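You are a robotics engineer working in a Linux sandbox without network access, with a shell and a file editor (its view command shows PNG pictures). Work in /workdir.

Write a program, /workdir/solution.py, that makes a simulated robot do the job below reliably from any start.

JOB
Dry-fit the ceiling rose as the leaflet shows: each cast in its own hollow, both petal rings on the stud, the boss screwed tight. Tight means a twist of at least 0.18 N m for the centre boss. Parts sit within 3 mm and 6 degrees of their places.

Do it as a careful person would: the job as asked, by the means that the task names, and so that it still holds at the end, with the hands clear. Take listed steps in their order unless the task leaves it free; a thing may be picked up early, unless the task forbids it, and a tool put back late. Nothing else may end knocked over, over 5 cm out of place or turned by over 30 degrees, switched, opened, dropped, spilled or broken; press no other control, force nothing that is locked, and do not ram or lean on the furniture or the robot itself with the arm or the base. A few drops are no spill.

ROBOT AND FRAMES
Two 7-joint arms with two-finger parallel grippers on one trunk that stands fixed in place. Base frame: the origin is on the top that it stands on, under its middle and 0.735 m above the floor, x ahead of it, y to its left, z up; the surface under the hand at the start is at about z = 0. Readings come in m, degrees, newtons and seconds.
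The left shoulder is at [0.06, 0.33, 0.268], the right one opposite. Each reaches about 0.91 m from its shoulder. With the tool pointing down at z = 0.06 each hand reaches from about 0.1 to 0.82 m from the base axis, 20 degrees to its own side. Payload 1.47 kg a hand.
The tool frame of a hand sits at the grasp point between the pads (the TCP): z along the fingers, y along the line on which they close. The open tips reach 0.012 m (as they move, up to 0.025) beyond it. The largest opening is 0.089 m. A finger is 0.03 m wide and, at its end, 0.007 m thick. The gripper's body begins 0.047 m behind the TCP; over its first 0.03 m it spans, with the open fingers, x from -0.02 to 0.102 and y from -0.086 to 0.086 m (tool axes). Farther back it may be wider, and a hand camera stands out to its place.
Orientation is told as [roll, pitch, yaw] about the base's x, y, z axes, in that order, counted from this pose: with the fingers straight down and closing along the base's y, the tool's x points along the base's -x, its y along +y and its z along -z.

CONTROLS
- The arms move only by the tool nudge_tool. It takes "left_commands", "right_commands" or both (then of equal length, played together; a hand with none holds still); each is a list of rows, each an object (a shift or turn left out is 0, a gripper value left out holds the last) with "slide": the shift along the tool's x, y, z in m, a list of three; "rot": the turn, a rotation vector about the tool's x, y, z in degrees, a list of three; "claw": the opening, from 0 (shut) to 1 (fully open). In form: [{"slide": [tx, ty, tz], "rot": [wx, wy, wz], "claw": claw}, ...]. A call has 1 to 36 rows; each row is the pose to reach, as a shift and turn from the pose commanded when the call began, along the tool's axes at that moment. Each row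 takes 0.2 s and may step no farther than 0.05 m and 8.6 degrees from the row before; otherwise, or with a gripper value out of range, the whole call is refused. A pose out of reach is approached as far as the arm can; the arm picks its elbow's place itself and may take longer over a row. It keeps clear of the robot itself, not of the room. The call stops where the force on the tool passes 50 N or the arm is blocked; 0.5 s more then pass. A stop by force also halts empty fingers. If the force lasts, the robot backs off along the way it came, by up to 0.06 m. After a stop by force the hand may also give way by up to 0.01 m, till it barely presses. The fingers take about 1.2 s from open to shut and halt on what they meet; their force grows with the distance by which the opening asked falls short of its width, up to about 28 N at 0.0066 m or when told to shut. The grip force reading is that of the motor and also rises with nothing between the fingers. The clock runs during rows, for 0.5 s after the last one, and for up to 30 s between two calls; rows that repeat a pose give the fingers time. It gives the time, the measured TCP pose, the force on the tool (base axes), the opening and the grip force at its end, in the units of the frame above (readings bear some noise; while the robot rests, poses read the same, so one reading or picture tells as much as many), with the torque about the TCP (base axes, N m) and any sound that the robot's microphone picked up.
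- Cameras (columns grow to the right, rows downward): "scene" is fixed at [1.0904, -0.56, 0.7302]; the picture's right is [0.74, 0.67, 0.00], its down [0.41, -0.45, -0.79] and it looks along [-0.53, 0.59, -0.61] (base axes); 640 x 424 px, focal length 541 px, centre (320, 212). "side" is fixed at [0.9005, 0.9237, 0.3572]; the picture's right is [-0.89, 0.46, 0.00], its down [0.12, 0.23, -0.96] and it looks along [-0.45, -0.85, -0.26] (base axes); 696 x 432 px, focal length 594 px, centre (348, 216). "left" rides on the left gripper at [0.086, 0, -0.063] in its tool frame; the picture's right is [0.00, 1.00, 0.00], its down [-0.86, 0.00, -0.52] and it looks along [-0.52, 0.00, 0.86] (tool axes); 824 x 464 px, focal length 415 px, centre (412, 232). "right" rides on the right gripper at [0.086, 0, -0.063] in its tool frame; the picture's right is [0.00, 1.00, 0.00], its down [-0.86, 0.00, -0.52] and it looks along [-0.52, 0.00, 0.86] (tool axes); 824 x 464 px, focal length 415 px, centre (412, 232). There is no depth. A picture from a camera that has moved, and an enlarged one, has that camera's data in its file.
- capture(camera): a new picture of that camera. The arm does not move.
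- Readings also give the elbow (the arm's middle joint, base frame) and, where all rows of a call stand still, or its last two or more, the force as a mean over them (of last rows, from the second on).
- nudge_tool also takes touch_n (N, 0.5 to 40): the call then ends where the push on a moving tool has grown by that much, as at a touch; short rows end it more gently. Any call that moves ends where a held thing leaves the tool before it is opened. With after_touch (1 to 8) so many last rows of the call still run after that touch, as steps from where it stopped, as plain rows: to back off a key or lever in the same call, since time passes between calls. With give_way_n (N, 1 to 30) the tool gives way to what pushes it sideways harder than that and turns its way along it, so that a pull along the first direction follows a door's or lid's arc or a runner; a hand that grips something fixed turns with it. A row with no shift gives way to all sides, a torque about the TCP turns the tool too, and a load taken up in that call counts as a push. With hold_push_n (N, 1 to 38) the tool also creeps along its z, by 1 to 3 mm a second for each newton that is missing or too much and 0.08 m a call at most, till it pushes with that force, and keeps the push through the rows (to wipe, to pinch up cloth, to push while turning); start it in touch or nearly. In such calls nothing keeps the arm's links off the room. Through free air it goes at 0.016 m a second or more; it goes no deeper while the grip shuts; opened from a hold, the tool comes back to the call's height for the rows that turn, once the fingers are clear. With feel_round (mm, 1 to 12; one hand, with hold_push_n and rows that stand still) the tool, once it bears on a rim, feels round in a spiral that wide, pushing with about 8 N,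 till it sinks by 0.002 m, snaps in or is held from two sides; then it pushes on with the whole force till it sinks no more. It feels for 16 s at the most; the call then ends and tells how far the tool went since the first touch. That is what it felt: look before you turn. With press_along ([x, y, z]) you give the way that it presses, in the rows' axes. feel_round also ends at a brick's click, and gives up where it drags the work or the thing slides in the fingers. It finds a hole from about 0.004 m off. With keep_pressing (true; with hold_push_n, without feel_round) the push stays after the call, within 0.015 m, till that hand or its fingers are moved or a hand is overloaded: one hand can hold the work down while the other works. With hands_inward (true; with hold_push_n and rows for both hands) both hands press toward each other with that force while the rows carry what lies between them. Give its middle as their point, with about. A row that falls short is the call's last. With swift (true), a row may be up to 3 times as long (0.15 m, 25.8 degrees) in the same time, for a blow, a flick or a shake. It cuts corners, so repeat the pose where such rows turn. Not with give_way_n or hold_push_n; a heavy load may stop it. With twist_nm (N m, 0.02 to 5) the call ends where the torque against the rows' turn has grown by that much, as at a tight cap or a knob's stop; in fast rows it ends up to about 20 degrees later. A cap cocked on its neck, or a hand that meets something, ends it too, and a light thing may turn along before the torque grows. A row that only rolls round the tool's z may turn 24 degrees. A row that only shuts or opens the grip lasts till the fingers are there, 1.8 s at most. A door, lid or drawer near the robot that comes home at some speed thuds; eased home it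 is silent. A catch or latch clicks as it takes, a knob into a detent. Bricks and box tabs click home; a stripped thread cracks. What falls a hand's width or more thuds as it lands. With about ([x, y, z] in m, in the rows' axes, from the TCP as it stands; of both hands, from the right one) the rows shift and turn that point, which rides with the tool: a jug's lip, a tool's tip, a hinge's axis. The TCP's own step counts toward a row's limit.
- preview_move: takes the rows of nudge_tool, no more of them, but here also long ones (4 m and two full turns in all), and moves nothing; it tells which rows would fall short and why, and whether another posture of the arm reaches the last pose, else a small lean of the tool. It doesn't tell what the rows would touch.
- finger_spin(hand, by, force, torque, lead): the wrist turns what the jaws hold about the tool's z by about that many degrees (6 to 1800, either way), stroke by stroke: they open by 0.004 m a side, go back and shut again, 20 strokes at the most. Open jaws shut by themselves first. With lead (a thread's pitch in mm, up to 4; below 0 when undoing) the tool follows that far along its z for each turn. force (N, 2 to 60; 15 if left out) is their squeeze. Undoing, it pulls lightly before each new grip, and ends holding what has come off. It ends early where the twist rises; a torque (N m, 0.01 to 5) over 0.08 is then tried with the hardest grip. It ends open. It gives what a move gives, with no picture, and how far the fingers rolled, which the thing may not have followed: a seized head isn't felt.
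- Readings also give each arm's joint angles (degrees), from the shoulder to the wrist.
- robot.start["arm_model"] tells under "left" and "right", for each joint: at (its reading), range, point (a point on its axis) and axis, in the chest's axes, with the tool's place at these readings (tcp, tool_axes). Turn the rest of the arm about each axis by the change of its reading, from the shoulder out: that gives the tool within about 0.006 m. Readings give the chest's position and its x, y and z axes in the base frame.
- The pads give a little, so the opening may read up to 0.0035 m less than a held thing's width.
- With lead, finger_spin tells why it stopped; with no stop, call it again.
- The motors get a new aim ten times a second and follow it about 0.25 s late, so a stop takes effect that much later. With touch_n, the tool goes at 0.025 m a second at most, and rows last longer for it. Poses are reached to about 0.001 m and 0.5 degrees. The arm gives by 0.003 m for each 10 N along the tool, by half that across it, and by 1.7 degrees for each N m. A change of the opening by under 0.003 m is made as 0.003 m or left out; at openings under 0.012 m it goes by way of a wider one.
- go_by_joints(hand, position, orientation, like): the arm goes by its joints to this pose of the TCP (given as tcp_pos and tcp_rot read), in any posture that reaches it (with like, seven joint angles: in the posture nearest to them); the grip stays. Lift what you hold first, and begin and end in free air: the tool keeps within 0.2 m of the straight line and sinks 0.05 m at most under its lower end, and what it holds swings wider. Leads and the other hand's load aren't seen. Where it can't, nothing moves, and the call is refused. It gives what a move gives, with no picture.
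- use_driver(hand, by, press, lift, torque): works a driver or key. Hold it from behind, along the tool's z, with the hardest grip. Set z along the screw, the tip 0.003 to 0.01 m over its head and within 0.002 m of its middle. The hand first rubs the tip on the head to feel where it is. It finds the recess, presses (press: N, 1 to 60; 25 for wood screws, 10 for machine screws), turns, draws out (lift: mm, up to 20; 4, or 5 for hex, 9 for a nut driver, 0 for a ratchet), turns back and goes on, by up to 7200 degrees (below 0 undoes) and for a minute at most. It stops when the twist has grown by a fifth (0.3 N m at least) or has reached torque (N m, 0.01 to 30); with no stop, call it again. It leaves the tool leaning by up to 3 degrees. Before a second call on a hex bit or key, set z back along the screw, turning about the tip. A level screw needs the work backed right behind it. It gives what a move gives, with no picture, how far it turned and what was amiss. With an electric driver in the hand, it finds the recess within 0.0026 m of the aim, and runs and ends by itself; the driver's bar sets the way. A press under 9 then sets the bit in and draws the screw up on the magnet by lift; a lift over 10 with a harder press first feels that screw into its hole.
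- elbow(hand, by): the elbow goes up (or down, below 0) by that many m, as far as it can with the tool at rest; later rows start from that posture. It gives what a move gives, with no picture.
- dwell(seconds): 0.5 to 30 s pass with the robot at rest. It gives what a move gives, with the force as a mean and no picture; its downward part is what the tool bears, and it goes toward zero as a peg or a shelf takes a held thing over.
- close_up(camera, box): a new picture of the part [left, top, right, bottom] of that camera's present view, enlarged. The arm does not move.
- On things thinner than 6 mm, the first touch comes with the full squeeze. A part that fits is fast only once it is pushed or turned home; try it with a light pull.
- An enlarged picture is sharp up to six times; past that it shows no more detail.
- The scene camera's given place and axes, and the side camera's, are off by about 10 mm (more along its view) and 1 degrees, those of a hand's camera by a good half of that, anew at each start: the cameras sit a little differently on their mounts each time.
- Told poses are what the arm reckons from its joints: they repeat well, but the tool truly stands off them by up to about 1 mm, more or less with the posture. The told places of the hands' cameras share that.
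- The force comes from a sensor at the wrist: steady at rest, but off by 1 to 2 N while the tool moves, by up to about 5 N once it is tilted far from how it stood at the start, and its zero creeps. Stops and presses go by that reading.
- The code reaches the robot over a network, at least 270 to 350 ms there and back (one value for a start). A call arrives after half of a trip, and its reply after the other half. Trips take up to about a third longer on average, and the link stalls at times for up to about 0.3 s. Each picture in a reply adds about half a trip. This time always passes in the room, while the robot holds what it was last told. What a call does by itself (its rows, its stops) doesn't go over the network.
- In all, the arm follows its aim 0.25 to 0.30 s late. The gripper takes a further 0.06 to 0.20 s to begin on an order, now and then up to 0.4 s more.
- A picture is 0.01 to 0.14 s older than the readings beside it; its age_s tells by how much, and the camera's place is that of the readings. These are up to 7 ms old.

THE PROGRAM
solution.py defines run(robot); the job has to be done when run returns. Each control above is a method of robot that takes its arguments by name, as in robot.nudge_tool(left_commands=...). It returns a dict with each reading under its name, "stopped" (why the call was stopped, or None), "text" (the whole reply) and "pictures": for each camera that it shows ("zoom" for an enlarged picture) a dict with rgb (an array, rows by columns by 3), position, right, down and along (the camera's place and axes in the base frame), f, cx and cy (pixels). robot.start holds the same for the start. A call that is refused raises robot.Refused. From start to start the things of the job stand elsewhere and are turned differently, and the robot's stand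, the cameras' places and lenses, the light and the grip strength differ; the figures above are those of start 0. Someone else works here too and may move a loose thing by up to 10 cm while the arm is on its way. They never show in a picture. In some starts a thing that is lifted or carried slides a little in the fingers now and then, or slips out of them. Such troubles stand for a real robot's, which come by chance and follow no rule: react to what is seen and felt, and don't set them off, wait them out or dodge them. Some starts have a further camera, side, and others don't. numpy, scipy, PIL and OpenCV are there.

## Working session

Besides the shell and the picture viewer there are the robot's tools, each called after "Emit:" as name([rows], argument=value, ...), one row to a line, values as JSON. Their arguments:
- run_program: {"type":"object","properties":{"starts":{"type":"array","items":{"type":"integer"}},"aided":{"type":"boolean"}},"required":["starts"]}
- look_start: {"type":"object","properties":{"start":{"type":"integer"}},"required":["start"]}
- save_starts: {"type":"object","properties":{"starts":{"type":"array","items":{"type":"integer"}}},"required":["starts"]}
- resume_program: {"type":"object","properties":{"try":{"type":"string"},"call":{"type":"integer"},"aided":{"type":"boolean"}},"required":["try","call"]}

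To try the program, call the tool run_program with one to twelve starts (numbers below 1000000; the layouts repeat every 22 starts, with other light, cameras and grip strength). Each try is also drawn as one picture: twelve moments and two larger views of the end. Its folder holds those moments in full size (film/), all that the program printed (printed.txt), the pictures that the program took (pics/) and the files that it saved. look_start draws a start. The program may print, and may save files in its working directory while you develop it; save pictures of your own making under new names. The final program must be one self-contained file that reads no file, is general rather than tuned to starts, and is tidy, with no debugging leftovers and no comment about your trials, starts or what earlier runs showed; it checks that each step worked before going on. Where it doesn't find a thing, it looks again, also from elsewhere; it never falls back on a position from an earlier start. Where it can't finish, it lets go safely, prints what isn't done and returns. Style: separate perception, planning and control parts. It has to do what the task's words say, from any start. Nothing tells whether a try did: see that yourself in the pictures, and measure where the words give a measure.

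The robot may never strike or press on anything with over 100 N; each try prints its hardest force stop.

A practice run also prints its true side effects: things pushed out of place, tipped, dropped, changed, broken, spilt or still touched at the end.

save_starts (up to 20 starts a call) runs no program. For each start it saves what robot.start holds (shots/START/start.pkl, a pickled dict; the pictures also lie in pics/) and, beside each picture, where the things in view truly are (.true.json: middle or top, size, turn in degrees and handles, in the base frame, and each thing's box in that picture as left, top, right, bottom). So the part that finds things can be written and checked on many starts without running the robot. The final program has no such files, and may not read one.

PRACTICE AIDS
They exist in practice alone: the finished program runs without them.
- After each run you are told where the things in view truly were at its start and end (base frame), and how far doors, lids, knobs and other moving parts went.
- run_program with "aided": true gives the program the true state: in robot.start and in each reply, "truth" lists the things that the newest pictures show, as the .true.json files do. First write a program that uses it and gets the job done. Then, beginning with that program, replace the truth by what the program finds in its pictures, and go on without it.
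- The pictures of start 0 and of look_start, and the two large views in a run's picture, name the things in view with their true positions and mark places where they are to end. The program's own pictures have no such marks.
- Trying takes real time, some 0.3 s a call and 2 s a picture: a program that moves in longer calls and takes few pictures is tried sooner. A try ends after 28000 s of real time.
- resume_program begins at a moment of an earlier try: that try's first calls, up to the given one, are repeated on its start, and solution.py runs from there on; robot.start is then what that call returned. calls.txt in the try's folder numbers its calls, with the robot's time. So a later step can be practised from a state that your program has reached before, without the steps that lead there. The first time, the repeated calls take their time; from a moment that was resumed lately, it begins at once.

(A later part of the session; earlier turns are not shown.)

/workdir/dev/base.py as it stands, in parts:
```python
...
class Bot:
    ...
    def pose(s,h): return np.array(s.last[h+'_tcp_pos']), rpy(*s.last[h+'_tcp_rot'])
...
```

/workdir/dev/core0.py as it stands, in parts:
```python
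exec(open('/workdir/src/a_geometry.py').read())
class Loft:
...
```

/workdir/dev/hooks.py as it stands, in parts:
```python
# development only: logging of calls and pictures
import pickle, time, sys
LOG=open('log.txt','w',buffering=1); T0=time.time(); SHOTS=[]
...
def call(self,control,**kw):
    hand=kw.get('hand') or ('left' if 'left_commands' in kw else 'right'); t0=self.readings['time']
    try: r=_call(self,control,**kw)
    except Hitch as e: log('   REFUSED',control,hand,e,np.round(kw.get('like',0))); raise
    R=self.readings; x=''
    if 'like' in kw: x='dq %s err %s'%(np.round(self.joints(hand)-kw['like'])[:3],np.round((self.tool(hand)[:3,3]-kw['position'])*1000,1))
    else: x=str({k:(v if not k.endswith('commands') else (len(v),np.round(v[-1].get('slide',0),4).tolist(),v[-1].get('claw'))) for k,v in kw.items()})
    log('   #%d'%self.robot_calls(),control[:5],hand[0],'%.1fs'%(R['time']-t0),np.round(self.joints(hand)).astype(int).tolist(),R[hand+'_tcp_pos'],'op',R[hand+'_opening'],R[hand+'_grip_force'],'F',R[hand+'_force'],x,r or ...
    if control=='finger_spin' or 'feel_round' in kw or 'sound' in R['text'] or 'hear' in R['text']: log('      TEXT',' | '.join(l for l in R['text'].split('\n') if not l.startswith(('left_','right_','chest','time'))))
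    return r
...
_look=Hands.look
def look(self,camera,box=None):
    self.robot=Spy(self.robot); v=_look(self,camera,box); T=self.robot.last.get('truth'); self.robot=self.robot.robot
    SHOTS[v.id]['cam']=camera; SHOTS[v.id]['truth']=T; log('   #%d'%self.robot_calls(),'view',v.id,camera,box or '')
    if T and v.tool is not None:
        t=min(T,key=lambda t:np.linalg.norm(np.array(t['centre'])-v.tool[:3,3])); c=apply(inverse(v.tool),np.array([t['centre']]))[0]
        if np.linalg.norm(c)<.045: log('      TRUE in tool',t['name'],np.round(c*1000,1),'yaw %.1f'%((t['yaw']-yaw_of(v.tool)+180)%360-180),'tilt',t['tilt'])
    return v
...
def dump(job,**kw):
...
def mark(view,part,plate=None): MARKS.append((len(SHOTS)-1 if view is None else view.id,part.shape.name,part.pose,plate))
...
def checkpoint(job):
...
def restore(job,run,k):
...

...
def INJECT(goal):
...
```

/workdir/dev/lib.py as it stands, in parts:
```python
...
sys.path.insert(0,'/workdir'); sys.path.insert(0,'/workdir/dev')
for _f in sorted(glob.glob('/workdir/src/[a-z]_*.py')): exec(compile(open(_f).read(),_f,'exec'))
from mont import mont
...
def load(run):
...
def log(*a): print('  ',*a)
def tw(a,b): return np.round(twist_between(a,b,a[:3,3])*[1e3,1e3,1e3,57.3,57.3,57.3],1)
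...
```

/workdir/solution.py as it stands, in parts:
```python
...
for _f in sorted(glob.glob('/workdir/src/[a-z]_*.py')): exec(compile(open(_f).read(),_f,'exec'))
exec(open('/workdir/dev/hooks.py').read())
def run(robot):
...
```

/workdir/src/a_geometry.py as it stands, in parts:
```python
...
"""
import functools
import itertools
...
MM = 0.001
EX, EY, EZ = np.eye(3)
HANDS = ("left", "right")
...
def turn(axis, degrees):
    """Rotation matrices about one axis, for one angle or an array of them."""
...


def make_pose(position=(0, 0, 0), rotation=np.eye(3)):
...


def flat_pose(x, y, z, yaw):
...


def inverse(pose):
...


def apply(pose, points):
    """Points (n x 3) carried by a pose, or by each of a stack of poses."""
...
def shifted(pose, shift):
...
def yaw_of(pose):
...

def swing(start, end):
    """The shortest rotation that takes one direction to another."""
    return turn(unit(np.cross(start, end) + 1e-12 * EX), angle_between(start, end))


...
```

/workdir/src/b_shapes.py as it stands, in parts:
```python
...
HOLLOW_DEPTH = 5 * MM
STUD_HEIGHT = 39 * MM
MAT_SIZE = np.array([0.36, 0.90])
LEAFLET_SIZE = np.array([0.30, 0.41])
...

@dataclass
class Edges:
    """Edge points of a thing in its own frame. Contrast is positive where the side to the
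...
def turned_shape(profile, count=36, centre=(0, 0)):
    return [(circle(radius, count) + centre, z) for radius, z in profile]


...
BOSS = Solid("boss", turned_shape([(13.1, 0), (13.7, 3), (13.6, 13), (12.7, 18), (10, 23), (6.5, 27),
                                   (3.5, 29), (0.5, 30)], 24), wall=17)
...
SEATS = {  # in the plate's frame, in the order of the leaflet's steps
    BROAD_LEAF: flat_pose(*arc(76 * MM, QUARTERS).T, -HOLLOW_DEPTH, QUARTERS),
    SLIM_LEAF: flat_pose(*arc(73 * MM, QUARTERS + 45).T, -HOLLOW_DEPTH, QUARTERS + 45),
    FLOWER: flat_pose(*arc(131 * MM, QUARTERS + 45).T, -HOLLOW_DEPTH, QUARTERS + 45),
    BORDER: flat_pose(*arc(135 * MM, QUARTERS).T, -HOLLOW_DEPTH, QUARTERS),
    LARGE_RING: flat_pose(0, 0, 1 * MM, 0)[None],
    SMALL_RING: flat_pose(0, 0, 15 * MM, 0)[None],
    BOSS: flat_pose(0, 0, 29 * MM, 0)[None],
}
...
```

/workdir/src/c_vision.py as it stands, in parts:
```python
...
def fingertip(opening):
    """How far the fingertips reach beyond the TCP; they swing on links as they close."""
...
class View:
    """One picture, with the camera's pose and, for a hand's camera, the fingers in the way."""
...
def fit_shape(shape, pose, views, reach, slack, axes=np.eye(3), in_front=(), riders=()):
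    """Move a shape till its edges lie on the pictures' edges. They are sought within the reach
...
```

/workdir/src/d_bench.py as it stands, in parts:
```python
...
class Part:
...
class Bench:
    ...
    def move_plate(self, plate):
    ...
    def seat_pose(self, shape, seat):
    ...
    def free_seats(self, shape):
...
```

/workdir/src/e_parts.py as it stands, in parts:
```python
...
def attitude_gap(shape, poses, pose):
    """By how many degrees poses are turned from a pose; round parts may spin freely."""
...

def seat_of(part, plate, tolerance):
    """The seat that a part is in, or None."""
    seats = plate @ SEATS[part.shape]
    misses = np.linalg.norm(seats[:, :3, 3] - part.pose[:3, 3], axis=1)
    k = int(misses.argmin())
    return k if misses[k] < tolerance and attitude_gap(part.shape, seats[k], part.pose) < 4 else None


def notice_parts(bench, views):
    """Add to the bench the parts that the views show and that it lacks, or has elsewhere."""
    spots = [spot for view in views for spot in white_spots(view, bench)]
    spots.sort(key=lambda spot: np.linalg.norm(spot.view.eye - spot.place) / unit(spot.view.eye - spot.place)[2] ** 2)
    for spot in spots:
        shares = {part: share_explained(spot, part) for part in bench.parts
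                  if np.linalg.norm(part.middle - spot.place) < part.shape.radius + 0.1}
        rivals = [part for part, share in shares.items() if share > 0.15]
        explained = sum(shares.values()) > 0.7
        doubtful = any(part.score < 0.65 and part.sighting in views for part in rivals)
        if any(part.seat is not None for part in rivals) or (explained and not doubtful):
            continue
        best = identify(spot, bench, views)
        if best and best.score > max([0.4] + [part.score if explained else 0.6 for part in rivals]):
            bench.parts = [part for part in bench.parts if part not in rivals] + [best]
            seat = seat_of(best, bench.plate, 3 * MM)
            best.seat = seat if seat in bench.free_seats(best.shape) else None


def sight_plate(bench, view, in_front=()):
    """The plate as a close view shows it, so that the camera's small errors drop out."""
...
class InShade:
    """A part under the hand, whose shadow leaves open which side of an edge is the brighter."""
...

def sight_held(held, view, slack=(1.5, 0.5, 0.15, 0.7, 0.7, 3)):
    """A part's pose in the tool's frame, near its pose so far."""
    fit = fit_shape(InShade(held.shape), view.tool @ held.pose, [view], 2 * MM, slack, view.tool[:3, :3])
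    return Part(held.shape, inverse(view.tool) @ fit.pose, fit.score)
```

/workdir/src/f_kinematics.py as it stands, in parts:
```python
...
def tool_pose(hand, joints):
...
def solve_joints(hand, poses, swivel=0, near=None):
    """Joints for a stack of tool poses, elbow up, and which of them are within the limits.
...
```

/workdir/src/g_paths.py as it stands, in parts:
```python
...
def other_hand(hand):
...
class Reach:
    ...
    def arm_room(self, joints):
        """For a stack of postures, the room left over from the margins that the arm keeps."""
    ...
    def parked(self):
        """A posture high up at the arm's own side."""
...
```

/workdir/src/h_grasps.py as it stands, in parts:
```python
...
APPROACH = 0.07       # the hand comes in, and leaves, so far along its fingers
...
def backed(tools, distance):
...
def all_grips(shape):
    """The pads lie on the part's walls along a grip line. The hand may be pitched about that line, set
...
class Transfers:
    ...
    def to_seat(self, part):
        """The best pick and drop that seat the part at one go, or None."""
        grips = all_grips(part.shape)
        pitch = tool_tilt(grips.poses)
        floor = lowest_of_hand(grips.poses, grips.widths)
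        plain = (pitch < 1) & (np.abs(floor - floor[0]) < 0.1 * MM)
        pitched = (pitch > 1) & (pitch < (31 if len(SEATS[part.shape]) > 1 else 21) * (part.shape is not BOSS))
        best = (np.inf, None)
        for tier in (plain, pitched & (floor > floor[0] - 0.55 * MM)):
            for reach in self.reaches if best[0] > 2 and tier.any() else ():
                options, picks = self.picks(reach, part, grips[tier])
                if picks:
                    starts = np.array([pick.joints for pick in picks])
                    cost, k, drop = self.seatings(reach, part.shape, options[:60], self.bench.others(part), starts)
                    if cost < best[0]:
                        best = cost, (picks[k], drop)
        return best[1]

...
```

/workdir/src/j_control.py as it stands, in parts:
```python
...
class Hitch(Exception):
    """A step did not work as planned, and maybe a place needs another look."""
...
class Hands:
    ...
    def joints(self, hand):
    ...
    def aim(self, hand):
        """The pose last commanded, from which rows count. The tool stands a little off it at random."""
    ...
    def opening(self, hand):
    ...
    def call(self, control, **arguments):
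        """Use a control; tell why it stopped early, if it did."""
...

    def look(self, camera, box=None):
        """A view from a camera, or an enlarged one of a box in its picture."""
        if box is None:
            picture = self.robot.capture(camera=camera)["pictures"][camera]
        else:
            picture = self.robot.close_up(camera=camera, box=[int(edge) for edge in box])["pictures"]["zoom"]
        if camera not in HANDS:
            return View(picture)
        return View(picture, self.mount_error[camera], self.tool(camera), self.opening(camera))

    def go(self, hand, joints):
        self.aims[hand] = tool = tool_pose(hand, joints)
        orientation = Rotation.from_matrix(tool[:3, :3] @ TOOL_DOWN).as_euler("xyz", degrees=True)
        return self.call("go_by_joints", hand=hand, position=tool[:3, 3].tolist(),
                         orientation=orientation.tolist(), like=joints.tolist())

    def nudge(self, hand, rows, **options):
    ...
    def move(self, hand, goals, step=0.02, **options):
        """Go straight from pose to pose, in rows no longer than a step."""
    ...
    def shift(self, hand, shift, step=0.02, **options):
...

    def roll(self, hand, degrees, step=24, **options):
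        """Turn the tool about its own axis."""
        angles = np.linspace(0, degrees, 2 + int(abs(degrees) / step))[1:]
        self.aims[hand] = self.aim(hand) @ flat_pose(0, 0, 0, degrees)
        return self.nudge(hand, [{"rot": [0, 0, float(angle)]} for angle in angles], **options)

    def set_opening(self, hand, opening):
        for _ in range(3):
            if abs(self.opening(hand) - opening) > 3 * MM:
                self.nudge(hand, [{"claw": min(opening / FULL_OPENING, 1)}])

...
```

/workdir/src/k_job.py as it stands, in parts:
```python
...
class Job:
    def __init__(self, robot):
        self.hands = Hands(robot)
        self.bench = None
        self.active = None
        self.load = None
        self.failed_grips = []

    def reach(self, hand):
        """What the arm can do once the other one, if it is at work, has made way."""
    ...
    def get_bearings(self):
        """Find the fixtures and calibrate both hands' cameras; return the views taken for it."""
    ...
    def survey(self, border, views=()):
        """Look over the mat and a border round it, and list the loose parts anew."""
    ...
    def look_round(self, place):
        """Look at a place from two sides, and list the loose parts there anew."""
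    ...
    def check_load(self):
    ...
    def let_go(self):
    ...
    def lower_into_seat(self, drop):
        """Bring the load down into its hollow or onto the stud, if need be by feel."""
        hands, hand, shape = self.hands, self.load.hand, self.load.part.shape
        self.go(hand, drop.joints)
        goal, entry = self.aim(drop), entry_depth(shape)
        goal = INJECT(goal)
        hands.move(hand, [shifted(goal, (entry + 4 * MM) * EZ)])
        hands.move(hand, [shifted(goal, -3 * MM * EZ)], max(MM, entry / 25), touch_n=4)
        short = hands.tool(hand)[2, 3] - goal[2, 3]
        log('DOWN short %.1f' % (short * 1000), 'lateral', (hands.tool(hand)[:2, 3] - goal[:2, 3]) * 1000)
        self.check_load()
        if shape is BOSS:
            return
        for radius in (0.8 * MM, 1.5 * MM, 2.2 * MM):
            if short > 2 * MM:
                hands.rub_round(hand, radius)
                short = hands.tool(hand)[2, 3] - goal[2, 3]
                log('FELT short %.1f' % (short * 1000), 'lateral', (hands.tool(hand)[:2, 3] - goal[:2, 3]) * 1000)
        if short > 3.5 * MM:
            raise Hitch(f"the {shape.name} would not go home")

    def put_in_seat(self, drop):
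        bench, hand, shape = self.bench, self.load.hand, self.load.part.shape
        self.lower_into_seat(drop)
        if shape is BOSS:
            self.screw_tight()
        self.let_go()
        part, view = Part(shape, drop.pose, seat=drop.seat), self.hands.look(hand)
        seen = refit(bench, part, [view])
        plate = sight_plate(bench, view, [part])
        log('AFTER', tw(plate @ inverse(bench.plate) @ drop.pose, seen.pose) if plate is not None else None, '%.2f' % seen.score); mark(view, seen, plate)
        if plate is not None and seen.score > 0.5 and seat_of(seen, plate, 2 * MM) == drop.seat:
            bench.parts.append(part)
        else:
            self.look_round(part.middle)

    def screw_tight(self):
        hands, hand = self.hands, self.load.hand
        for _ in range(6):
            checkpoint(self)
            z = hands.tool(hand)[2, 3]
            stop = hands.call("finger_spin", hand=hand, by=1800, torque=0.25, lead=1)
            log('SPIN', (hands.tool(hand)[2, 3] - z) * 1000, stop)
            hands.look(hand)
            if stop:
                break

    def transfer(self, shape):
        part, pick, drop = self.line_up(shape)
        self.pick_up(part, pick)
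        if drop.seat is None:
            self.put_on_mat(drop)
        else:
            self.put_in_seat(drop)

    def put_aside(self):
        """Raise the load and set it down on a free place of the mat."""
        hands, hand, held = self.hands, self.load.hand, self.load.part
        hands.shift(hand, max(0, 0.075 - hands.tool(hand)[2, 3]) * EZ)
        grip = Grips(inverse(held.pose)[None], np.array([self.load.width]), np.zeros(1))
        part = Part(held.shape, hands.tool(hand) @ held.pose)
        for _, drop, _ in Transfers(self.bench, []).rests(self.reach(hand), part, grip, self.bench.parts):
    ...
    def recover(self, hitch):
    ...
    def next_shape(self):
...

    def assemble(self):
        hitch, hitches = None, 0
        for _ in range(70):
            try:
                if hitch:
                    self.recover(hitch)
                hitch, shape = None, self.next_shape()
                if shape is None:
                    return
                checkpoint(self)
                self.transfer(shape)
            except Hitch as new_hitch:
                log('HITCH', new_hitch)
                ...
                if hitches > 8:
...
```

```bash
cd /workdir; python - <<'E'
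s=open('src/b_shapes.py').read()
s=s.replace("STUD_HEIGHT = 39 * MM\n","STUD_HEIGHT = 40 * MM\nTHREAD_PITCH = 1 * MM\nTHREAD_TURNS = 4\n")
s=s.replace("    BOSS: flat_pose(0, 0, 29 * MM, 0)[None],","    BOSS: flat_pose(0, 0, 29 * MM + THREAD_TURNS * THREAD_PITCH, 0)[None],  # where it meets the thread")
open('src/b_shapes.py','w').write(s)

s=open('src/a_geometry.py').read()
a=s.index('def swing'); b=s.index('def arc')
s=s[:a]+s[b:]
open('src/a_geometry.py','w').write(s)

s=open('src/j_control.py').read()
a=s.index('    def look(self'); b=s.index('    def go(self')
s=s[:a]+'''    def look(self, camera):
        picture = self.robot.capture(camera=camera)["pictures"][camera]
        if camera not in HANDS:
            return View(picture)
        return View(picture, self.mount_error[camera], self.tool(camera), self.opening(camera))

'''+s[b:]
a=s.index('    def roll(self'); b=s.index('    def set_opening')
s=s[:a]+'''    def wind_back(self, hand, degrees):
        """Roll the empty hand till its wrist stands so far short of the middle of its range."""
        roll = -degrees - SIDE[hand] * self.joints(hand)[6]
        self.aims[hand] = self.aim(hand) @ flat_pose(0, 0, 0, roll)
        self.nudge(hand, [{"rot": [0, 0, float(angle)]} for angle in np.linspace(0, roll, 2 + int(abs(roll) / 24))[1:]])

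    def spin(self, hand, degrees, torque):
        """Screw in what is between the fingers; tell how far, and why it stopped early if it did."""
        stop = self.call("finger_spin", hand=hand, by=degrees, torque=torque, lead=THREAD_PITCH / MM)
        return self.readings["fingers rolled"], stop

'''+s[b:]
open('src/j_control.py','w').write(s)

s=open('dev/hooks.py').read()
s=s.replace("def look(self,camera,box=None):","def look(self,camera):").replace("_look(self,camera,box)","_look(self,camera)").replace("camera,box or '')","camera)")
s=s.replace("if control=='finger_spin' or 'feel_round' in kw or 'sound'","if 'sound'")
open('dev/hooks.py','w').write(s)

s=open('src/e_parts.py').read()
a=s.index('def seat_of'); b=s.index('def notice_parts')
s=s[:a]+'''def misfit(part, poses):
    """How far a part's foot lies at most from where it would in each of these poses."""
    shape = part.shape
    if shape.is_round:
        lean = np.radians(attitude_gap(shape, poses, part.pose)) * shape.high[0]
        return np.hypot(np.linalg.norm(poses[..., :3, 3] - part.pose[:3, 3], axis=-1), lean)
    foot = shape.corners[shape.corners[:, 2] == 0]
    return np.linalg.norm(apply(poses, foot) - apply(part.pose, foot), axis=-1).max(-1)


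def seat_of(part, plate):
    """The seat that a part is in, or None."""
    misses = misfit(part, plate @ SEATS[part.shape])
    return int(misses.argmin()) if misses.min() < 2.5 * MM else None


'''+s[b:]
s=s.replace("seat_of(best, bench.plate, 3 * MM)","seat_of(best, bench.plate)")
a=s.index('def sight_held')
s=s[:a]+'''def sight_held(held, view, slack=(1.5, 0.5, 0.15, 0.7, 0.7, 3)):
    """A part's pose in the tool's frame, near its pose so far."""
    starts = view.tool @ flat_pose(0, 0, 0, [0] if held.shape.is_round else [0, -1.2, 1.2]) @ held.pose
    fits = [fit_shape(InShade(held.shape), start, [view], 2 * MM, slack, view.tool[:3, :3]) for start in starts]
    best = max(fits, key=lambda fit: fit.score)
    return Part(held.shape, inverse(view.tool) @ best.pose, best.score)


def sits_home(bench, part, views):
    """Whether the views bear out that a part is in its seat."""
    plate = sight_plate(bench, views[0], [part])
    if plate is None:
        return False
    home = plate @ inverse(bench.plate) @ part.pose
    on_stud = len(SEATS[part.shape]) == 1
    above = [other for other in bench.seated() if other.pose[2, 3] > part.pose[2, 3] + MM]
    fit = fit_shape(InShade(part.shape) if on_stud else part.shape, home, views, 3 * MM, (3, 3, 0.3, 0.3, 0.3, 5), in_front=above)
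    log('HOME', part.shape.name, tw(home, fit.pose), 'sc %.2f misfit %.1f' % (fit.score, 1000 * misfit(Part(part.shape, fit.pose), home))); mark(views[0], Part(part.shape, fit.pose), plate)
    return fit.score > (0.35 if on_stud else 0.5) and misfit(Part(part.shape, fit.pose), home) < 2.2 * MM
'''
open('src/e_parts.py','w').write(s)

s=open('src/h_grasps.py').read()
s=s.replace("(31 if len(SEATS[part.shape]) > 1 else 21) * (part.shape is not BOSS))","(31 if len(SEATS[part.shape]) > 1 else 21))")
s+='''

def screwing_pose(boss, yaw):
    """The tool's pose with the fingers round the boss, straight above the stud."""
    return make_pose(boss[:3, 3] + all_grips(BOSS).poses[0, 2, 3] * EZ, turn(EZ, yaw) @ TOOL_DOWN)


def screwing_posture(reach, boss):
    """The posture over the boss to screw it from, and the room that the elbow has to swing meanwhile."""
    tool, swivels = screwing_pose(boss, 0)[None], range(-40, 41, 10)
    postures, solved = map(np.concatenate, zip(*(solve_joints(reach.hand, tool, swivel) for swivel in swivels)))
    postures[:, 6] = 0
    free = solved & (postures[:, 0] > reach.turning_range[0]) & (postures[:, 0] < reach.turning_range[1])
    middle = postures[len(postures) // 2]
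    over = solve_joints(reach.hand, backed(tool_pose(reach.hand, middle), APPROACH)[None], near=middle)[0][0]
    return over, np.mean(free & (reach.arm_room(postures) >= 0))
'''
open('src/h_grasps.py','w').write(s)

s=open('src/k_job.py').read()
s=s.replace('''        if shape is BOSS:
            return
        for radius''','''        for radius''')
a=s.index('    def put_in_seat'); b=s.index('    def transfer')
s=s[:a]+'''    def put_in_seat(self, drop):
        hand, shape = self.load.hand, self.load.part.shape
        self.lower_into_seat(drop)
        self.let_go()
        part = Part(shape, drop.pose, seat=drop.seat)
        if sits_home(self.bench, part, [self.hands.look(hand)]):
            self.bench.parts.append(part)
        else:
            self.look_round(part.middle)

    def tighten(self):
        """Screw the boss down in strokes that keep the wrist near the middle of its range."""
        hands, bench = self.hands, self.bench
        boss = next(part for part in bench.seated() if part.shape is BOSS)
        postures = {hand: screwing_posture(self.reach(hand), boss.pose) for hand in (self.active, other_hand(self.active))}
        hand = max(postures, key=lambda hand: postures[hand][1])
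        self.go(hand, postures[hand][0])
        hands.set_opening(hand, 2 * BOSS.high[0] + 16 * MM)
        plate = sight_plate(bench, hands.look(hand))
        if plate is None:
            raise Hitch("the plate is not where it was")
        offset = (plate @ inverse(bench.plate) @ boss.pose)[:3, 3] - boss.pose[:3, 3]
        bench.move_plate(plate)

        def round_boss():
            return shifted(screwing_pose(boss.pose, yaw_of(hands.aim(hand) @ TOOL_DOWN_POSE)), offset[2] * EZ)

        stop = hands.move(hand, [backed(round_boss(), APPROACH), round_boss()], touch_n=5)
        lowest = bench.seat_pose(BOSS, 0)[2, 3] - THREAD_TURNS * THREAD_PITCH
        for _ in range(2 * THREAD_TURNS * 360 // STROKE):
            if stop:
                break
            hands.wind_back(hand, STROKE / 2)
            hands.move(hand, [round_boss()])
            degrees, stop = hands.spin(hand, STROKE, TIGHT)
            boss.pose[2, 3] = max(boss.pose[2, 3] - degrees / 360 * THREAD_PITCH, lowest)
            log('SPIN', degrees, stop)
        hands.move(hand, [backed(hands.aim(hand), APPROACH)])
        if not stop or "torque" not in stop:
            raise Hitch("the boss would not get tight")
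        boss.pose[2, 3] = lowest
        if not sits_home(bench, boss, [hands.look(hand)]):
            raise Hitch("the boss is not down on the rings")
        self.tight = True

'''+s[b:]
s=s.replace("yaw_of(hands.aim(hand) @ TOOL_DOWN_POSE)","yaw_of(hands.aim(hand)) + 180")
a=s.index('    def assemble')
s=s[:a]+'''    def left_to_do(self):
        missing = [f"{len(seats)} x {shape.name} not in place" for shape in SEATS if (seats := self.bench.free_seats(shape))]
        return missing + ["the boss is not tight"] * (not self.tight)

    def assemble(self):
        """Work through the steps, for as long as they get on."""
        hitch, most_seated, tries = None, 0, 0
        while self.left_to_do() and tries < 14:
            try:
                if hitch:
                    self.recover(hitch)
                hitch, shape = None, self.next_shape()
                checkpoint(self)
                self.transfer(shape) if shape else self.tighten()
            except Hitch as new_hitch:
                print(f"Hitch: {new_hitch}")
                log('HITCH', new_hitch)
                hitch = new_hitch
            seated = len(self.bench.seated())
            most_seated, tries = max(seated, most_seated), 0 if seated > most_seated else tries + 1

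    def finish(self):
        """Let go of any load where it is borne, and take the hands clear."""
        with contextlib.suppress(Hitch):
            self.check_load()
            if self.load:
                self.put_aside()
        with contextlib.suppress(Hitch):
            if self.load:
                self.hands.shift(self.load.hand, -self.hands.tool(self.load.hand)[2, 3] * EZ, touch_n=4)
                self.let_go()
            self.go(self.active, self.reach(self.active).parked())


def run(robot):
    job = Job(robot)
    job.survey(0.06, job.get_bearings())
    job.assemble()
    job.finish()
    print("Not done: " + "; ".join(job.left_to_do()) if job.left_to_do() else "Done: the rose is fitted and the boss is tight.")
'''
s=s.replace("        self.failed_grips = []\n","        self.failed_grips = []\n        self.tight = False\n",1)
s=s.replace('''@dataclass
class Load:''','''TIGHT = 0.26  # N m, with a margin over the 0.18 that the boss needs
STROKE = 150


@dataclass
class Load:''')
open('src/k_job.py','w').write(s)
s=open('src/a_geometry.py').read()
s=s.replace("import functools","import contextlib\nimport functools")
open('src/a_geometry.py','w').write(s)
E
cat > dev/stub_main.py <<'E'
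import glob
for _f in sorted(glob.glob('/workdir/src/[a-z]_*.py')): exec(compile(open(_f).read(),_f,'exec'))
exec(open('/workdir/dev/hooks.py').read())
E
cat >> dev/hooks.py <<'E'

JOBS=[]; _ji=Job.__init__
def ji(self,robot): _ji(self,robot); JOBS.append(self)
Job.__init__=ji; _run=run
def run(robot):
    try: _run(robot)
    finally: dump(JOBS[-1])
E
cat > build.py <<'E'
"""python build.py          -> tidy self-contained solution.py
   python build.py dev      -> self-contained snapshot with logging hooks
   python build.py RUN K    -> the same, resuming from checkpoint K of RUN"""
import glob, re, sys, ast
src=''.join(open(f).read() for f in sorted(glob.glob('/workdir/src/[a-z]_*.py')))
if len(sys.argv)==1:
    out=[]
    for l in src.split('\n'):
        if re.match(r'\s*(if \w+: )?(log|mark|checkpoint)\(',l) or 'INJECT(' in l: continue
        out.append(l)
    src=re.sub(r'\n{4,}','\n\n\n','\n'.join(out))
    assert not re.search(r'(?<![\w.])(log|mark|tw|checkpoint)\(',src)
else:
    src+='\n\n'+open('/workdir/dev/hooks.py').read()
    if len(sys.argv)>2:
        extra=sys.argv[3] if len(sys.argv)>3 else 'pass'
        src+=f'''
def _run(robot):
    job=Job(robot); restore(job,{sys.argv[1]!r},{sys.argv[2]}); {extra}
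    job.assemble(); job.finish(); print(job.left_to_do())
'''
ast.parse(src); open('/workdir/solution.py','w').write(src); print(len(src.split('\n')),'lines')
E
sed -i 's/^import pickle, time, sys/import pickle, time, sys, glob/' dev/hooks.py
python - <<'E'
exec(open('/workdir/dev/lib.py').read())
print(all_grips(BOSS).poses[0], fingertip(0.0274))
E
python build.py dev
```

```text
[[-0.      1.      0.      0.    ]
 [ 1.      0.      0.      0.    ]
 [ 0.      0.     -1.      0.0293]
 [ 0.      0.      0.      1.    ]] 0.025149215431955294
2158 lines
```

Emit:
run_program(starts=[0,2,7,8], aided=true)

```text
start 0: the program ran to its end; ended at 912 s after 430 calls; force stops 0; side effects: none; picture: runs/023_start0/film.png
truly, at the start (base frame, m): broad leaf cast middle [0.6, 0.265, 0.019], turned -177.0 degrees; slim leaf cast middle [0.6, 0.402, 0.019], turned 177.0 degrees; flower cast middle [0.687, -0.177, 0.016], turned 166.0 degrees; beaded border cast middle [0.615, -0.234, 0.019], turned -178.0 degrees; broad leaf cast middle [0.6, 0.34, 0.019], turned 176.0 degrees; slim leaf cast middle [0.301, 0.421, 0.01], turned 97.0 degrees; flower cast middle [0.426, -0.334, 0.019], turned -93.0 degrees; beaded border cast middle [0.547, -0.235, 0.019], turned 179.0 degrees; broad leaf cast middle [0.49, 0.265, 0.019], turned 178.0 degrees; slim leaf cast middle [0.5, 0.402, 0.019], turned -176.0 degrees; flower cast middle [0.352, -0.322, 0.019], turned 99.0 degrees; beaded border cast middle [0.489, -0.33, 0.019], turned 175.0 degrees; broad leaf cast middle [0.49, 0.34, 0.019], turned -175.0 degrees; slim leaf cast middle [0.666, 0.266, 0.019], turned -102.0 degrees; flower cast middle [0.43, -0.394, 0.019], turned -76.0 degrees; beaded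 border cast middle [0.386, -0.166, 0.019], turned -100.0 degrees
truly, at the end (base frame, m): broad leaf cast middle [0.489, -0.037, 0.031], turned -90.0 degrees; slim leaf cast middle [0.542, 0.091, 0.031], turned 45.0 degrees; flower cast middle [0.582, 0.133, 0.031], turned 164.0 degrees; beaded border cast middle [0.488, 0.165, 0.031], turned 90.0 degrees; broad leaf cast middle [0.489, 0.116, 0.031], turned 90.0 degrees; slim leaf cast middle [0.438, -0.013, 0.031], turned -135.0 degrees; flower cast middle [0.582, -0.054, 0.031], turned -45.0 degrees; beaded border cast middle [0.49, -0.086, 0.031], turned -90.0 degrees; broad leaf cast middle [0.413, 0.039, 0.031], turned -180.0 degrees; slim leaf cast middle [0.437, 0.091, 0.031], turned 135.0 degrees; flower cast middle [0.397, -0.053, 0.031], turned 105.0 degrees; beaded border cast middle [0.364, 0.039, 0.031], turned -180.0 degrees; broad leaf cast middle [0.566, 0.039, 0.031], turned 0.0 degrees; slim leaf cast middle [0.541, -0.011, 0.031], turned -45.0 degrees; flower cast middle [0.396, 0.133, 0.031], turned -44.0 degrees; beaded border cast middle [0.615, 0.039, 0.031], turned 0.0 degrees
Hitch: the slim leaf was not between the fingers
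Hitch: the flower would not go home
Done: the rose is fitted and the boss is tight.

start 2: the program ran to its end; ended at 802 s after 375 calls; force stops 0; side effects: none; picture: runs/023_start2/film.png
truly, at the start (base frame, m): broad leaf cast middle [0.6, 0.165, 0.019], turned -177.0 degrees; slim leaf cast middle [0.6, 0.302, 0.019], turned 177.0 degrees; flower cast middle [0.482, -0.403, 0.019], turned 37.0 degrees; beaded border cast middle [0.633, -0.307, 0.019], turned 175.0 degrees; broad leaf cast middle [0.598, 0.251, 0.019], turned 177.0 degrees; slim leaf cast middle [0.674, 0.347, 0.019], turned -72.0 degrees; flower cast middle [0.334, -0.41, 0.019], turned 176.0 degrees; beaded border cast middle [0.547, -0.335, 0.019], turned 179.0 degrees; broad leaf cast middle [0.485, 0.151, 0.019], turned 55.0 degrees; slim leaf cast middle [0.5, 0.302, 0.019], turned -176.0 degrees; flower cast middle [0.482, -0.483, 0.019], turned -103.0 degrees; beaded border cast middle [0.337, -0.479, 0.019], turned -91.0 degrees; broad leaf cast middle [0.49, 0.24, 0.019], turned -175.0 degrees; slim leaf cast middle [0.41, 0.343, 0.019], turned -34.0 degrees; flower cast middle [0.34, -0.276, 0.019], turned 67.0 degrees; beaded border cast middle [0.411, -0.335, 0.019], turned 178.0 degrees
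truly, at the end (base frame, m): broad leaf cast middle [0.415, -0.06, 0.031], turned 180.0 degrees; slim leaf cast middle [0.542, -0.111, 0.031], turned -45.0 degrees; flower cast middle [0.583, 0.034, 0.031], turned 165.0 degrees; beaded border cast middle [0.49, 0.066, 0.031], turned 90.0 degrees; broad leaf cast middle [0.49, 0.017, 0.031], turned 90.0 degrees; slim leaf cast middle [0.439, -0.111, 0.031], turned -135.0 degrees; flower cast middle [0.583, -0.152, 0.031], turned -104.0 degrees; beaded border cast middle [0.49, -0.185, 0.031], turned -90.0 degrees; broad leaf cast middle [0.567, -0.06, 0.031], turned 0.0 degrees; slim leaf cast middle [0.438, -0.008, 0.031], turned 135.0 degrees; flower cast middle [0.398, 0.033, 0.031], turned 77.0 degrees; beaded border cast middle [0.616, -0.059, 0.031], turned 0.0 degrees; broad leaf cast middle [0.49, -0.136, 0.031], turned -90.0 degrees; slim leaf cast middle [0.542, -0.008, 0.031], turned 45.0 degrees; flower cast middle [0.397, -0.152, 0.031], turned 44.0 degrees; beaded border cast middle [0.365, -0.06, 0.031], turned 180.0 degrees
Done: the rose is fitted and the boss is tight.

start 7: the program ran to its end; ended at 858 s after 421 calls; force stops 0; side effects: none; picture: runs/023_start7/film.png
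truly, at the start (base frame, m): broad leaf cast middle [0.598, 0.148, 0.019], turned 152.0 degrees; slim leaf cast middle [0.6, 0.302, 0.019], turned 177.0 degrees; flower cast middle [0.607, -0.488, 0.019], turned 145.0 degrees; beaded border cast middle [0.615, -0.334, 0.019], turned -178.0 degrees; broad leaf cast middle [0.6, 0.24, 0.019], turned 176.0 degrees; slim leaf cast middle [0.672, 0.325, 0.019], turned 9.0 degrees; flower cast middle [0.309, -0.317, 0.015], turned -53.0 degrees; beaded border cast middle [0.547, -0.335, 0.019], turned 179.0 degrees; broad leaf cast middle [0.49, 0.165, 0.019], turned 178.0 degrees; slim leaf cast middle [0.51, 0.294, 0.019], turned -168.0 degrees; flower cast middle [0.432, -0.464, 0.019], turned -31.0 degrees; beaded border cast middle [0.479, -0.335, 0.019], turned -179.0 degrees; broad leaf cast middle [0.49, 0.24, 0.019], turned -175.0 degrees; slim leaf cast middle [0.421, 0.389, 0.019], turned 163.0 degrees; flower cast middle [0.329, -0.248, 0.019], turned 55.0 degrees; beaded border cast middle [0.363, -0.395, 0.019], turned -81.0 degrees
truly, at the end (base frame, m): broad leaf cast middle [0.491, 0.017, 0.031], turned 90.0 degrees; slim leaf cast middle [0.439, -0.113, 0.031], turned -135.0 degrees; flower cast middle [0.583, 0.032, 0.031], turned 105.0 degrees; beaded border cast middle [0.616, -0.061, 0.031], turned 0.0 degrees; broad leaf cast middle [0.567, -0.06, 0.031], turned 0.0 degrees; slim leaf cast middle [0.542, -0.008, 0.031], turned 45.0 degrees; flower cast middle [0.397, 0.033, 0.031], turned -105.0 degrees; beaded border cast middle [0.491, -0.185, 0.031], turned -90.0 degrees; broad leaf cast middle [0.414, -0.06, 0.031], turned -180.0 degrees; slim leaf cast middle [0.438, -0.008, 0.031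], turned 135.0 degrees; flower cast middle [0.584, -0.153, 0.031], turned 85.0 degrees; beaded border cast middle [0.365, -0.061, 0.031], turned 180.0 degrees; broad leaf cast middle [0.49, -0.137, 0.031], turned -90.0 degrees; slim leaf cast middle [0.542, -0.111, 0.031], turned -46.0 degrees; flower cast middle [0.397, -0.154, 0.031], turned 46.0 degrees; beaded border cast middle [0.49, 0.065, 0.031], turned 90.0 degrees
Hitch: the broad leaf was not between the fingers
Hitch: the beaded border would not go home
Hitch: the boss would not go home
Done: the rose is fitted and the boss is tight.

start 8: the program ran to its end; ended at 859 s after 408 calls; force stops 0; side effects: none; picture: runs/023_start8/film.png
truly, at the start (base frame, m): broad leaf cast middle [0.6, 0.215, 0.019], turned -177.0 degrees; slim leaf cast middle [0.6, 0.352, 0.019], turned 177.0 degrees; flower cast middle [0.557, -0.21, 0.019], turned -110.0 degrees; beaded border cast middle [0.628, -0.403, 0.019], turned 162.0 degrees; broad leaf cast middle [0.6, 0.29, 0.019], turned 176.0 degrees; slim leaf cast middle [0.3, 0.332, 0.01], turned 76.0 degrees; flower cast middle [0.477, -0.433, 0.019], turned -125.0 degrees; beaded border cast middle [0.331, -0.363, 0.019], turned -14.0 degrees; broad leaf cast middle [0.49, 0.215, 0.019], turned 178.0 degrees; slim leaf cast middle [0.5, 0.352, 0.019], turned -176.0 degrees; flower cast middle [0.535, -0.267, 0.019], turned -67.0 degrees; beaded border cast middle [0.479, -0.285, 0.019], turned -179.0 degrees; broad leaf cast middle [0.49, 0.29, 0.019], turned -175.0 degrees; slim leaf cast middle [0.35, 0.449, 0.017], turned 99.0 degrees; flower cast middle [0.543, -0.351, 0.019], turned -40.0 degrees; beaded border cast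 middle [0.411, -0.285, 0.019], turned 178.0 degrees
truly, at the end (base frame, m): broad leaf cast middle [0.567, -0.01, 0.031], turned 0.0 degrees; slim leaf cast middle [0.439, 0.041, 0.031], turned 134.0 degrees; flower cast middle [0.583, 0.082, 0.031], turned -76.0 degrees; beaded border cast middle [0.49, 0.115, 0.031], turned 90.0 degrees; broad leaf cast middle [0.414, -0.011, 0.031], turned 180.0 degrees; slim leaf cast middle [0.542, -0.062, 0.031], turned -47.0 degrees; flower cast middle [0.398, -0.103, 0.031], turned -134.0 degrees; beaded border cast middle [0.615, -0.009, 0.031], turned 0.0 degrees; broad leaf cast middle [0.491, -0.087, 0.031], turned -90.0 degrees; slim leaf cast middle [0.543, 0.042, 0.031], turned 45.0 degrees; flower cast middle [0.397, 0.083, 0.031], turned -45.0 degrees; beaded border cast middle [0.491, -0.135, 0.031], turned -90.0 degrees; broad leaf cast middle [0.491, 0.066, 0.031], turned 90.0 degrees; slim leaf cast middle [0.439, -0.061, 0.031], turned -135.0 degrees; flower cast middle [0.583, -0.102, 0.031], turned -47.0 degrees; beaded border cast middle [0.365, -0.011, 0.031], turned -180.0 degrees
Hitch: the boss would not go home
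Done: the rose is fitted and the boss is tight.
```

```bash
cd /workdir; for r in 023_start0 023_start2 023_start7 023_start8; do echo == $r; tail -1 runs/$r/log.txt | cut -c1-60; grep -c FELT runs/$r/log.txt;  grep -E 'HOME' runs/$r/log.txt | awk '{printf "%s/%s ", $(NF-2), $NF}'; echo; grep DOWN runs/$r/log.txt | sed 's/.*short //; s/ lat.*//' | tr '\n' ' '; echo; grep HOVER runs/$r/log.txt | awk '{printf "%s ", $NF}'; echo; grep BETW runs/$r/log.txt | sed 's/.*sc //; s/ arr.*//' | tr '\n' ' '; echo;  grep SEEN runs/$r/log.txt | sed 's/.*sc //' | tr '\n' ' '; echo; grep SPIN runs/$r/log.txt | sed 's/.*SPIN //' | tr '\n' ' '; echo; done
```

```text
== 023_start0
[ 670]    #430 go_by l 3.0s [-24, -24, -1, 106, 0, 99, 1] [0
4
0.87/0.6 0.79/0.6 0.84/0.9 0.65/0.7 0.86/0.7 0.85/0.8 0.77/0.8 0.86/0.9 0.81/0.8 0.71/0.4 0.75/0.4 0.86/0.7 0.89/0.4 0.89/0.4 0.94/0.8 0.92/0.9 0.87/0.7 0.71/0.7 0.66/0.3 0.60/0.6 
-0.0 0.3 0.3 0.1 0.3 0.5 0.4 0.4 0.3 0.7 1.0 5.6 0.0 5.7 0.5 0.9 -0.3 0.6 0.7 -0.1 
0.76 0.79 0.76 0.76 0.81 0.82 0.71 0.77 0.72 0.77 0.77 0.60 0.69 0.86 0.84 0.82 0.87 0.77 0.80 0.71 
0.79 0.81 0.79 0.83 0.84 0.86 0.85 0.72 0.69 0.35 0.85 0.78 0.80 0.82 0.58 0.87 0.86 0.86 0.91 0.88 0.87 0.90 0.68 
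0.78 0.77 0.76 0.78 0.84 0.79 0.88 0.86 0.62 0.79 0.78 0.77 0.73 0.72 0.91 0.79 0.83 0.85 0.83 0.84 0.76 0.83 0.63 
150.0 None 150.0 None 150.0 None 150.0 None 150.0 None 150.0 None 150.0 None 150.0 None 150.0 None 105.0 the twist at the wrist rose to the torque asked for 
== 023_start2
[ 623]    #375 go_by l 3.8s [19, -30, -28, 105, -14, 101, 16
0
0.90/0.7 0.67/0.7 0.71/0.9 0.71/0.4 0.80/0.5 0.86/1.1 0.79/0.4 0.60/1.0 0.69/0.2 0.76/0.2 0.85/1.1 0.67/0.3 0.90/0.6 0.95/0.4 0.90/1.1 0.91/0.7 0.89/1.0 0.74/0.3 0.67/0.3 0.65/0.7 
-0.1 -0.2 -0.2 0.5 0.1 -0.0 0.0 -0.6 -0.3 -0.4 -0.3 0.0 -0.1 0.3 0.2 0.2 -0.3 -0.1 0.0 
0.80 0.76 0.80 0.77 0.80 0.76 0.76 0.74 0.80 0.77 0.75 0.82 0.87 0.85 0.89 0.86 0.85 0.85 0.74 
0.82 0.84 0.81 0.82 0.85 0.83 0.81 0.82 0.81 0.80 0.80 0.79 0.89 0.91 0.93 0.90 0.89 0.89 0.65 0.68 
0.79 0.80 0.77 0.82 0.90 0.85 0.86 0.63 0.64 0.77 0.76 0.75 0.91 0.91 0.91 0.88 0.79 0.78 0.71 0.73 
150.0 None 150.0 None 150.0 None 150.0 None 150.0 None 150.0 None 150.0 None 150.0 None 150.0 None 112.0 the twist at the wrist rose to the torque asked for 
== 023_start7
[ 691]    #421 go_by l 3.7s [19, -30, -28, 105, -14, 101, 16
9
0.88/1.0 0.66/0.5 0.74/0.8 0.65/0.4 0.85/1.0 0.75/0.2 0.72/1.0 0.75/1.0 0.79/0.8 0.79/0.9 0.81/0.4 0.71/0.9 0.87/0.4 0.91/0.9 0.93/0.7 0.85/0.6 0.88/0.9 0.78/0.5 0.66/0.8 0.56/0.5 
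-0.0 0.1 4.1 -0.4 -0.0 0.2 -0.4 -0.0 -0.2 5.0 0.1 1.0 0.3 -0.0 5.5 -0.0 -0.4 -0.6 -0.0 7.0 6.3 
0.78 0.78 0.63 0.69 0.79 0.76 0.83 0.68 0.80 0.75 0.74 0.68 0.86 0.85 0.52 0.87 0.85 0.86 0.80 0.71 0.75 
0.79 0.80 0.83 0.29 0.81 0.84 0.73 0.84 0.77 0.78 0.79 0.85 0.82 0.90 0.88 0.92 0.79 0.90 0.93 0.87 0.68 0.67 
0.73 0.64 0.73 0.70 0.66 0.82 0.73 0.78 0.75 0.79 0.83 0.80 0.91 0.86 0.89 0.87 0.88 0.87 0.82 0.78 0.71 0.76 
150.0 None 150.0 None 150.0 None 150.0 None 150.0 None 150.0 None 150.0 None 150.0 None 150.0 None 83.0 the twist at the wrist rose to the torque asked for 
== 023_start8
[ 664]    #408 go_by l 2.7s [-4, -26, -15, 106, -6, 99, 7] [
7
0.89/1.0 0.72/1.1 0.80/1.1 0.67/0.7 0.83/0.4 0.85/1.0 0.75/0.9 0.74/0.9 0.79/0.7 0.78/0.2 0.87/0.8 0.86/0.5 0.90/0.4 0.94/0.9 0.93/0.5 0.94/0.6 0.91/0.6 0.76/0.9 0.63/0.6 0.62/0.6 
-0.2 0.1 4.8 4.5 0.0 4.5 0.8 -0.3 0.5 -0.0 -0.3 0.1 5.7 -0.7 -0.2 0.4 -0.2 -0.5 7.0 0.4 
0.76 0.78 0.73 0.71 0.78 0.76 0.75 0.65 0.80 0.82 0.76 0.81 0.91 0.87 0.86 0.87 0.86 0.80 0.77 0.73 
0.81 0.78 0.81 0.78 0.84 0.85 0.85 0.76 0.77 0.81 0.81 0.81 0.85 0.89 0.87 0.87 0.91 0.95 0.83 0.69 0.72 
0.83 0.80 0.78 0.75 0.83 0.84 0.93 0.78 0.76 0.78 0.88 0.85 0.85 0.90 0.95 0.93 0.92 0.92 0.82 0.70 0.76 
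150.0 None 150.0 None 150.0 None 150.0 None 150.0 None 150.0 None 150.0 None 150.0 None 150.0 None 83.0 the twist at the wrist rose to the torque asked for 
```

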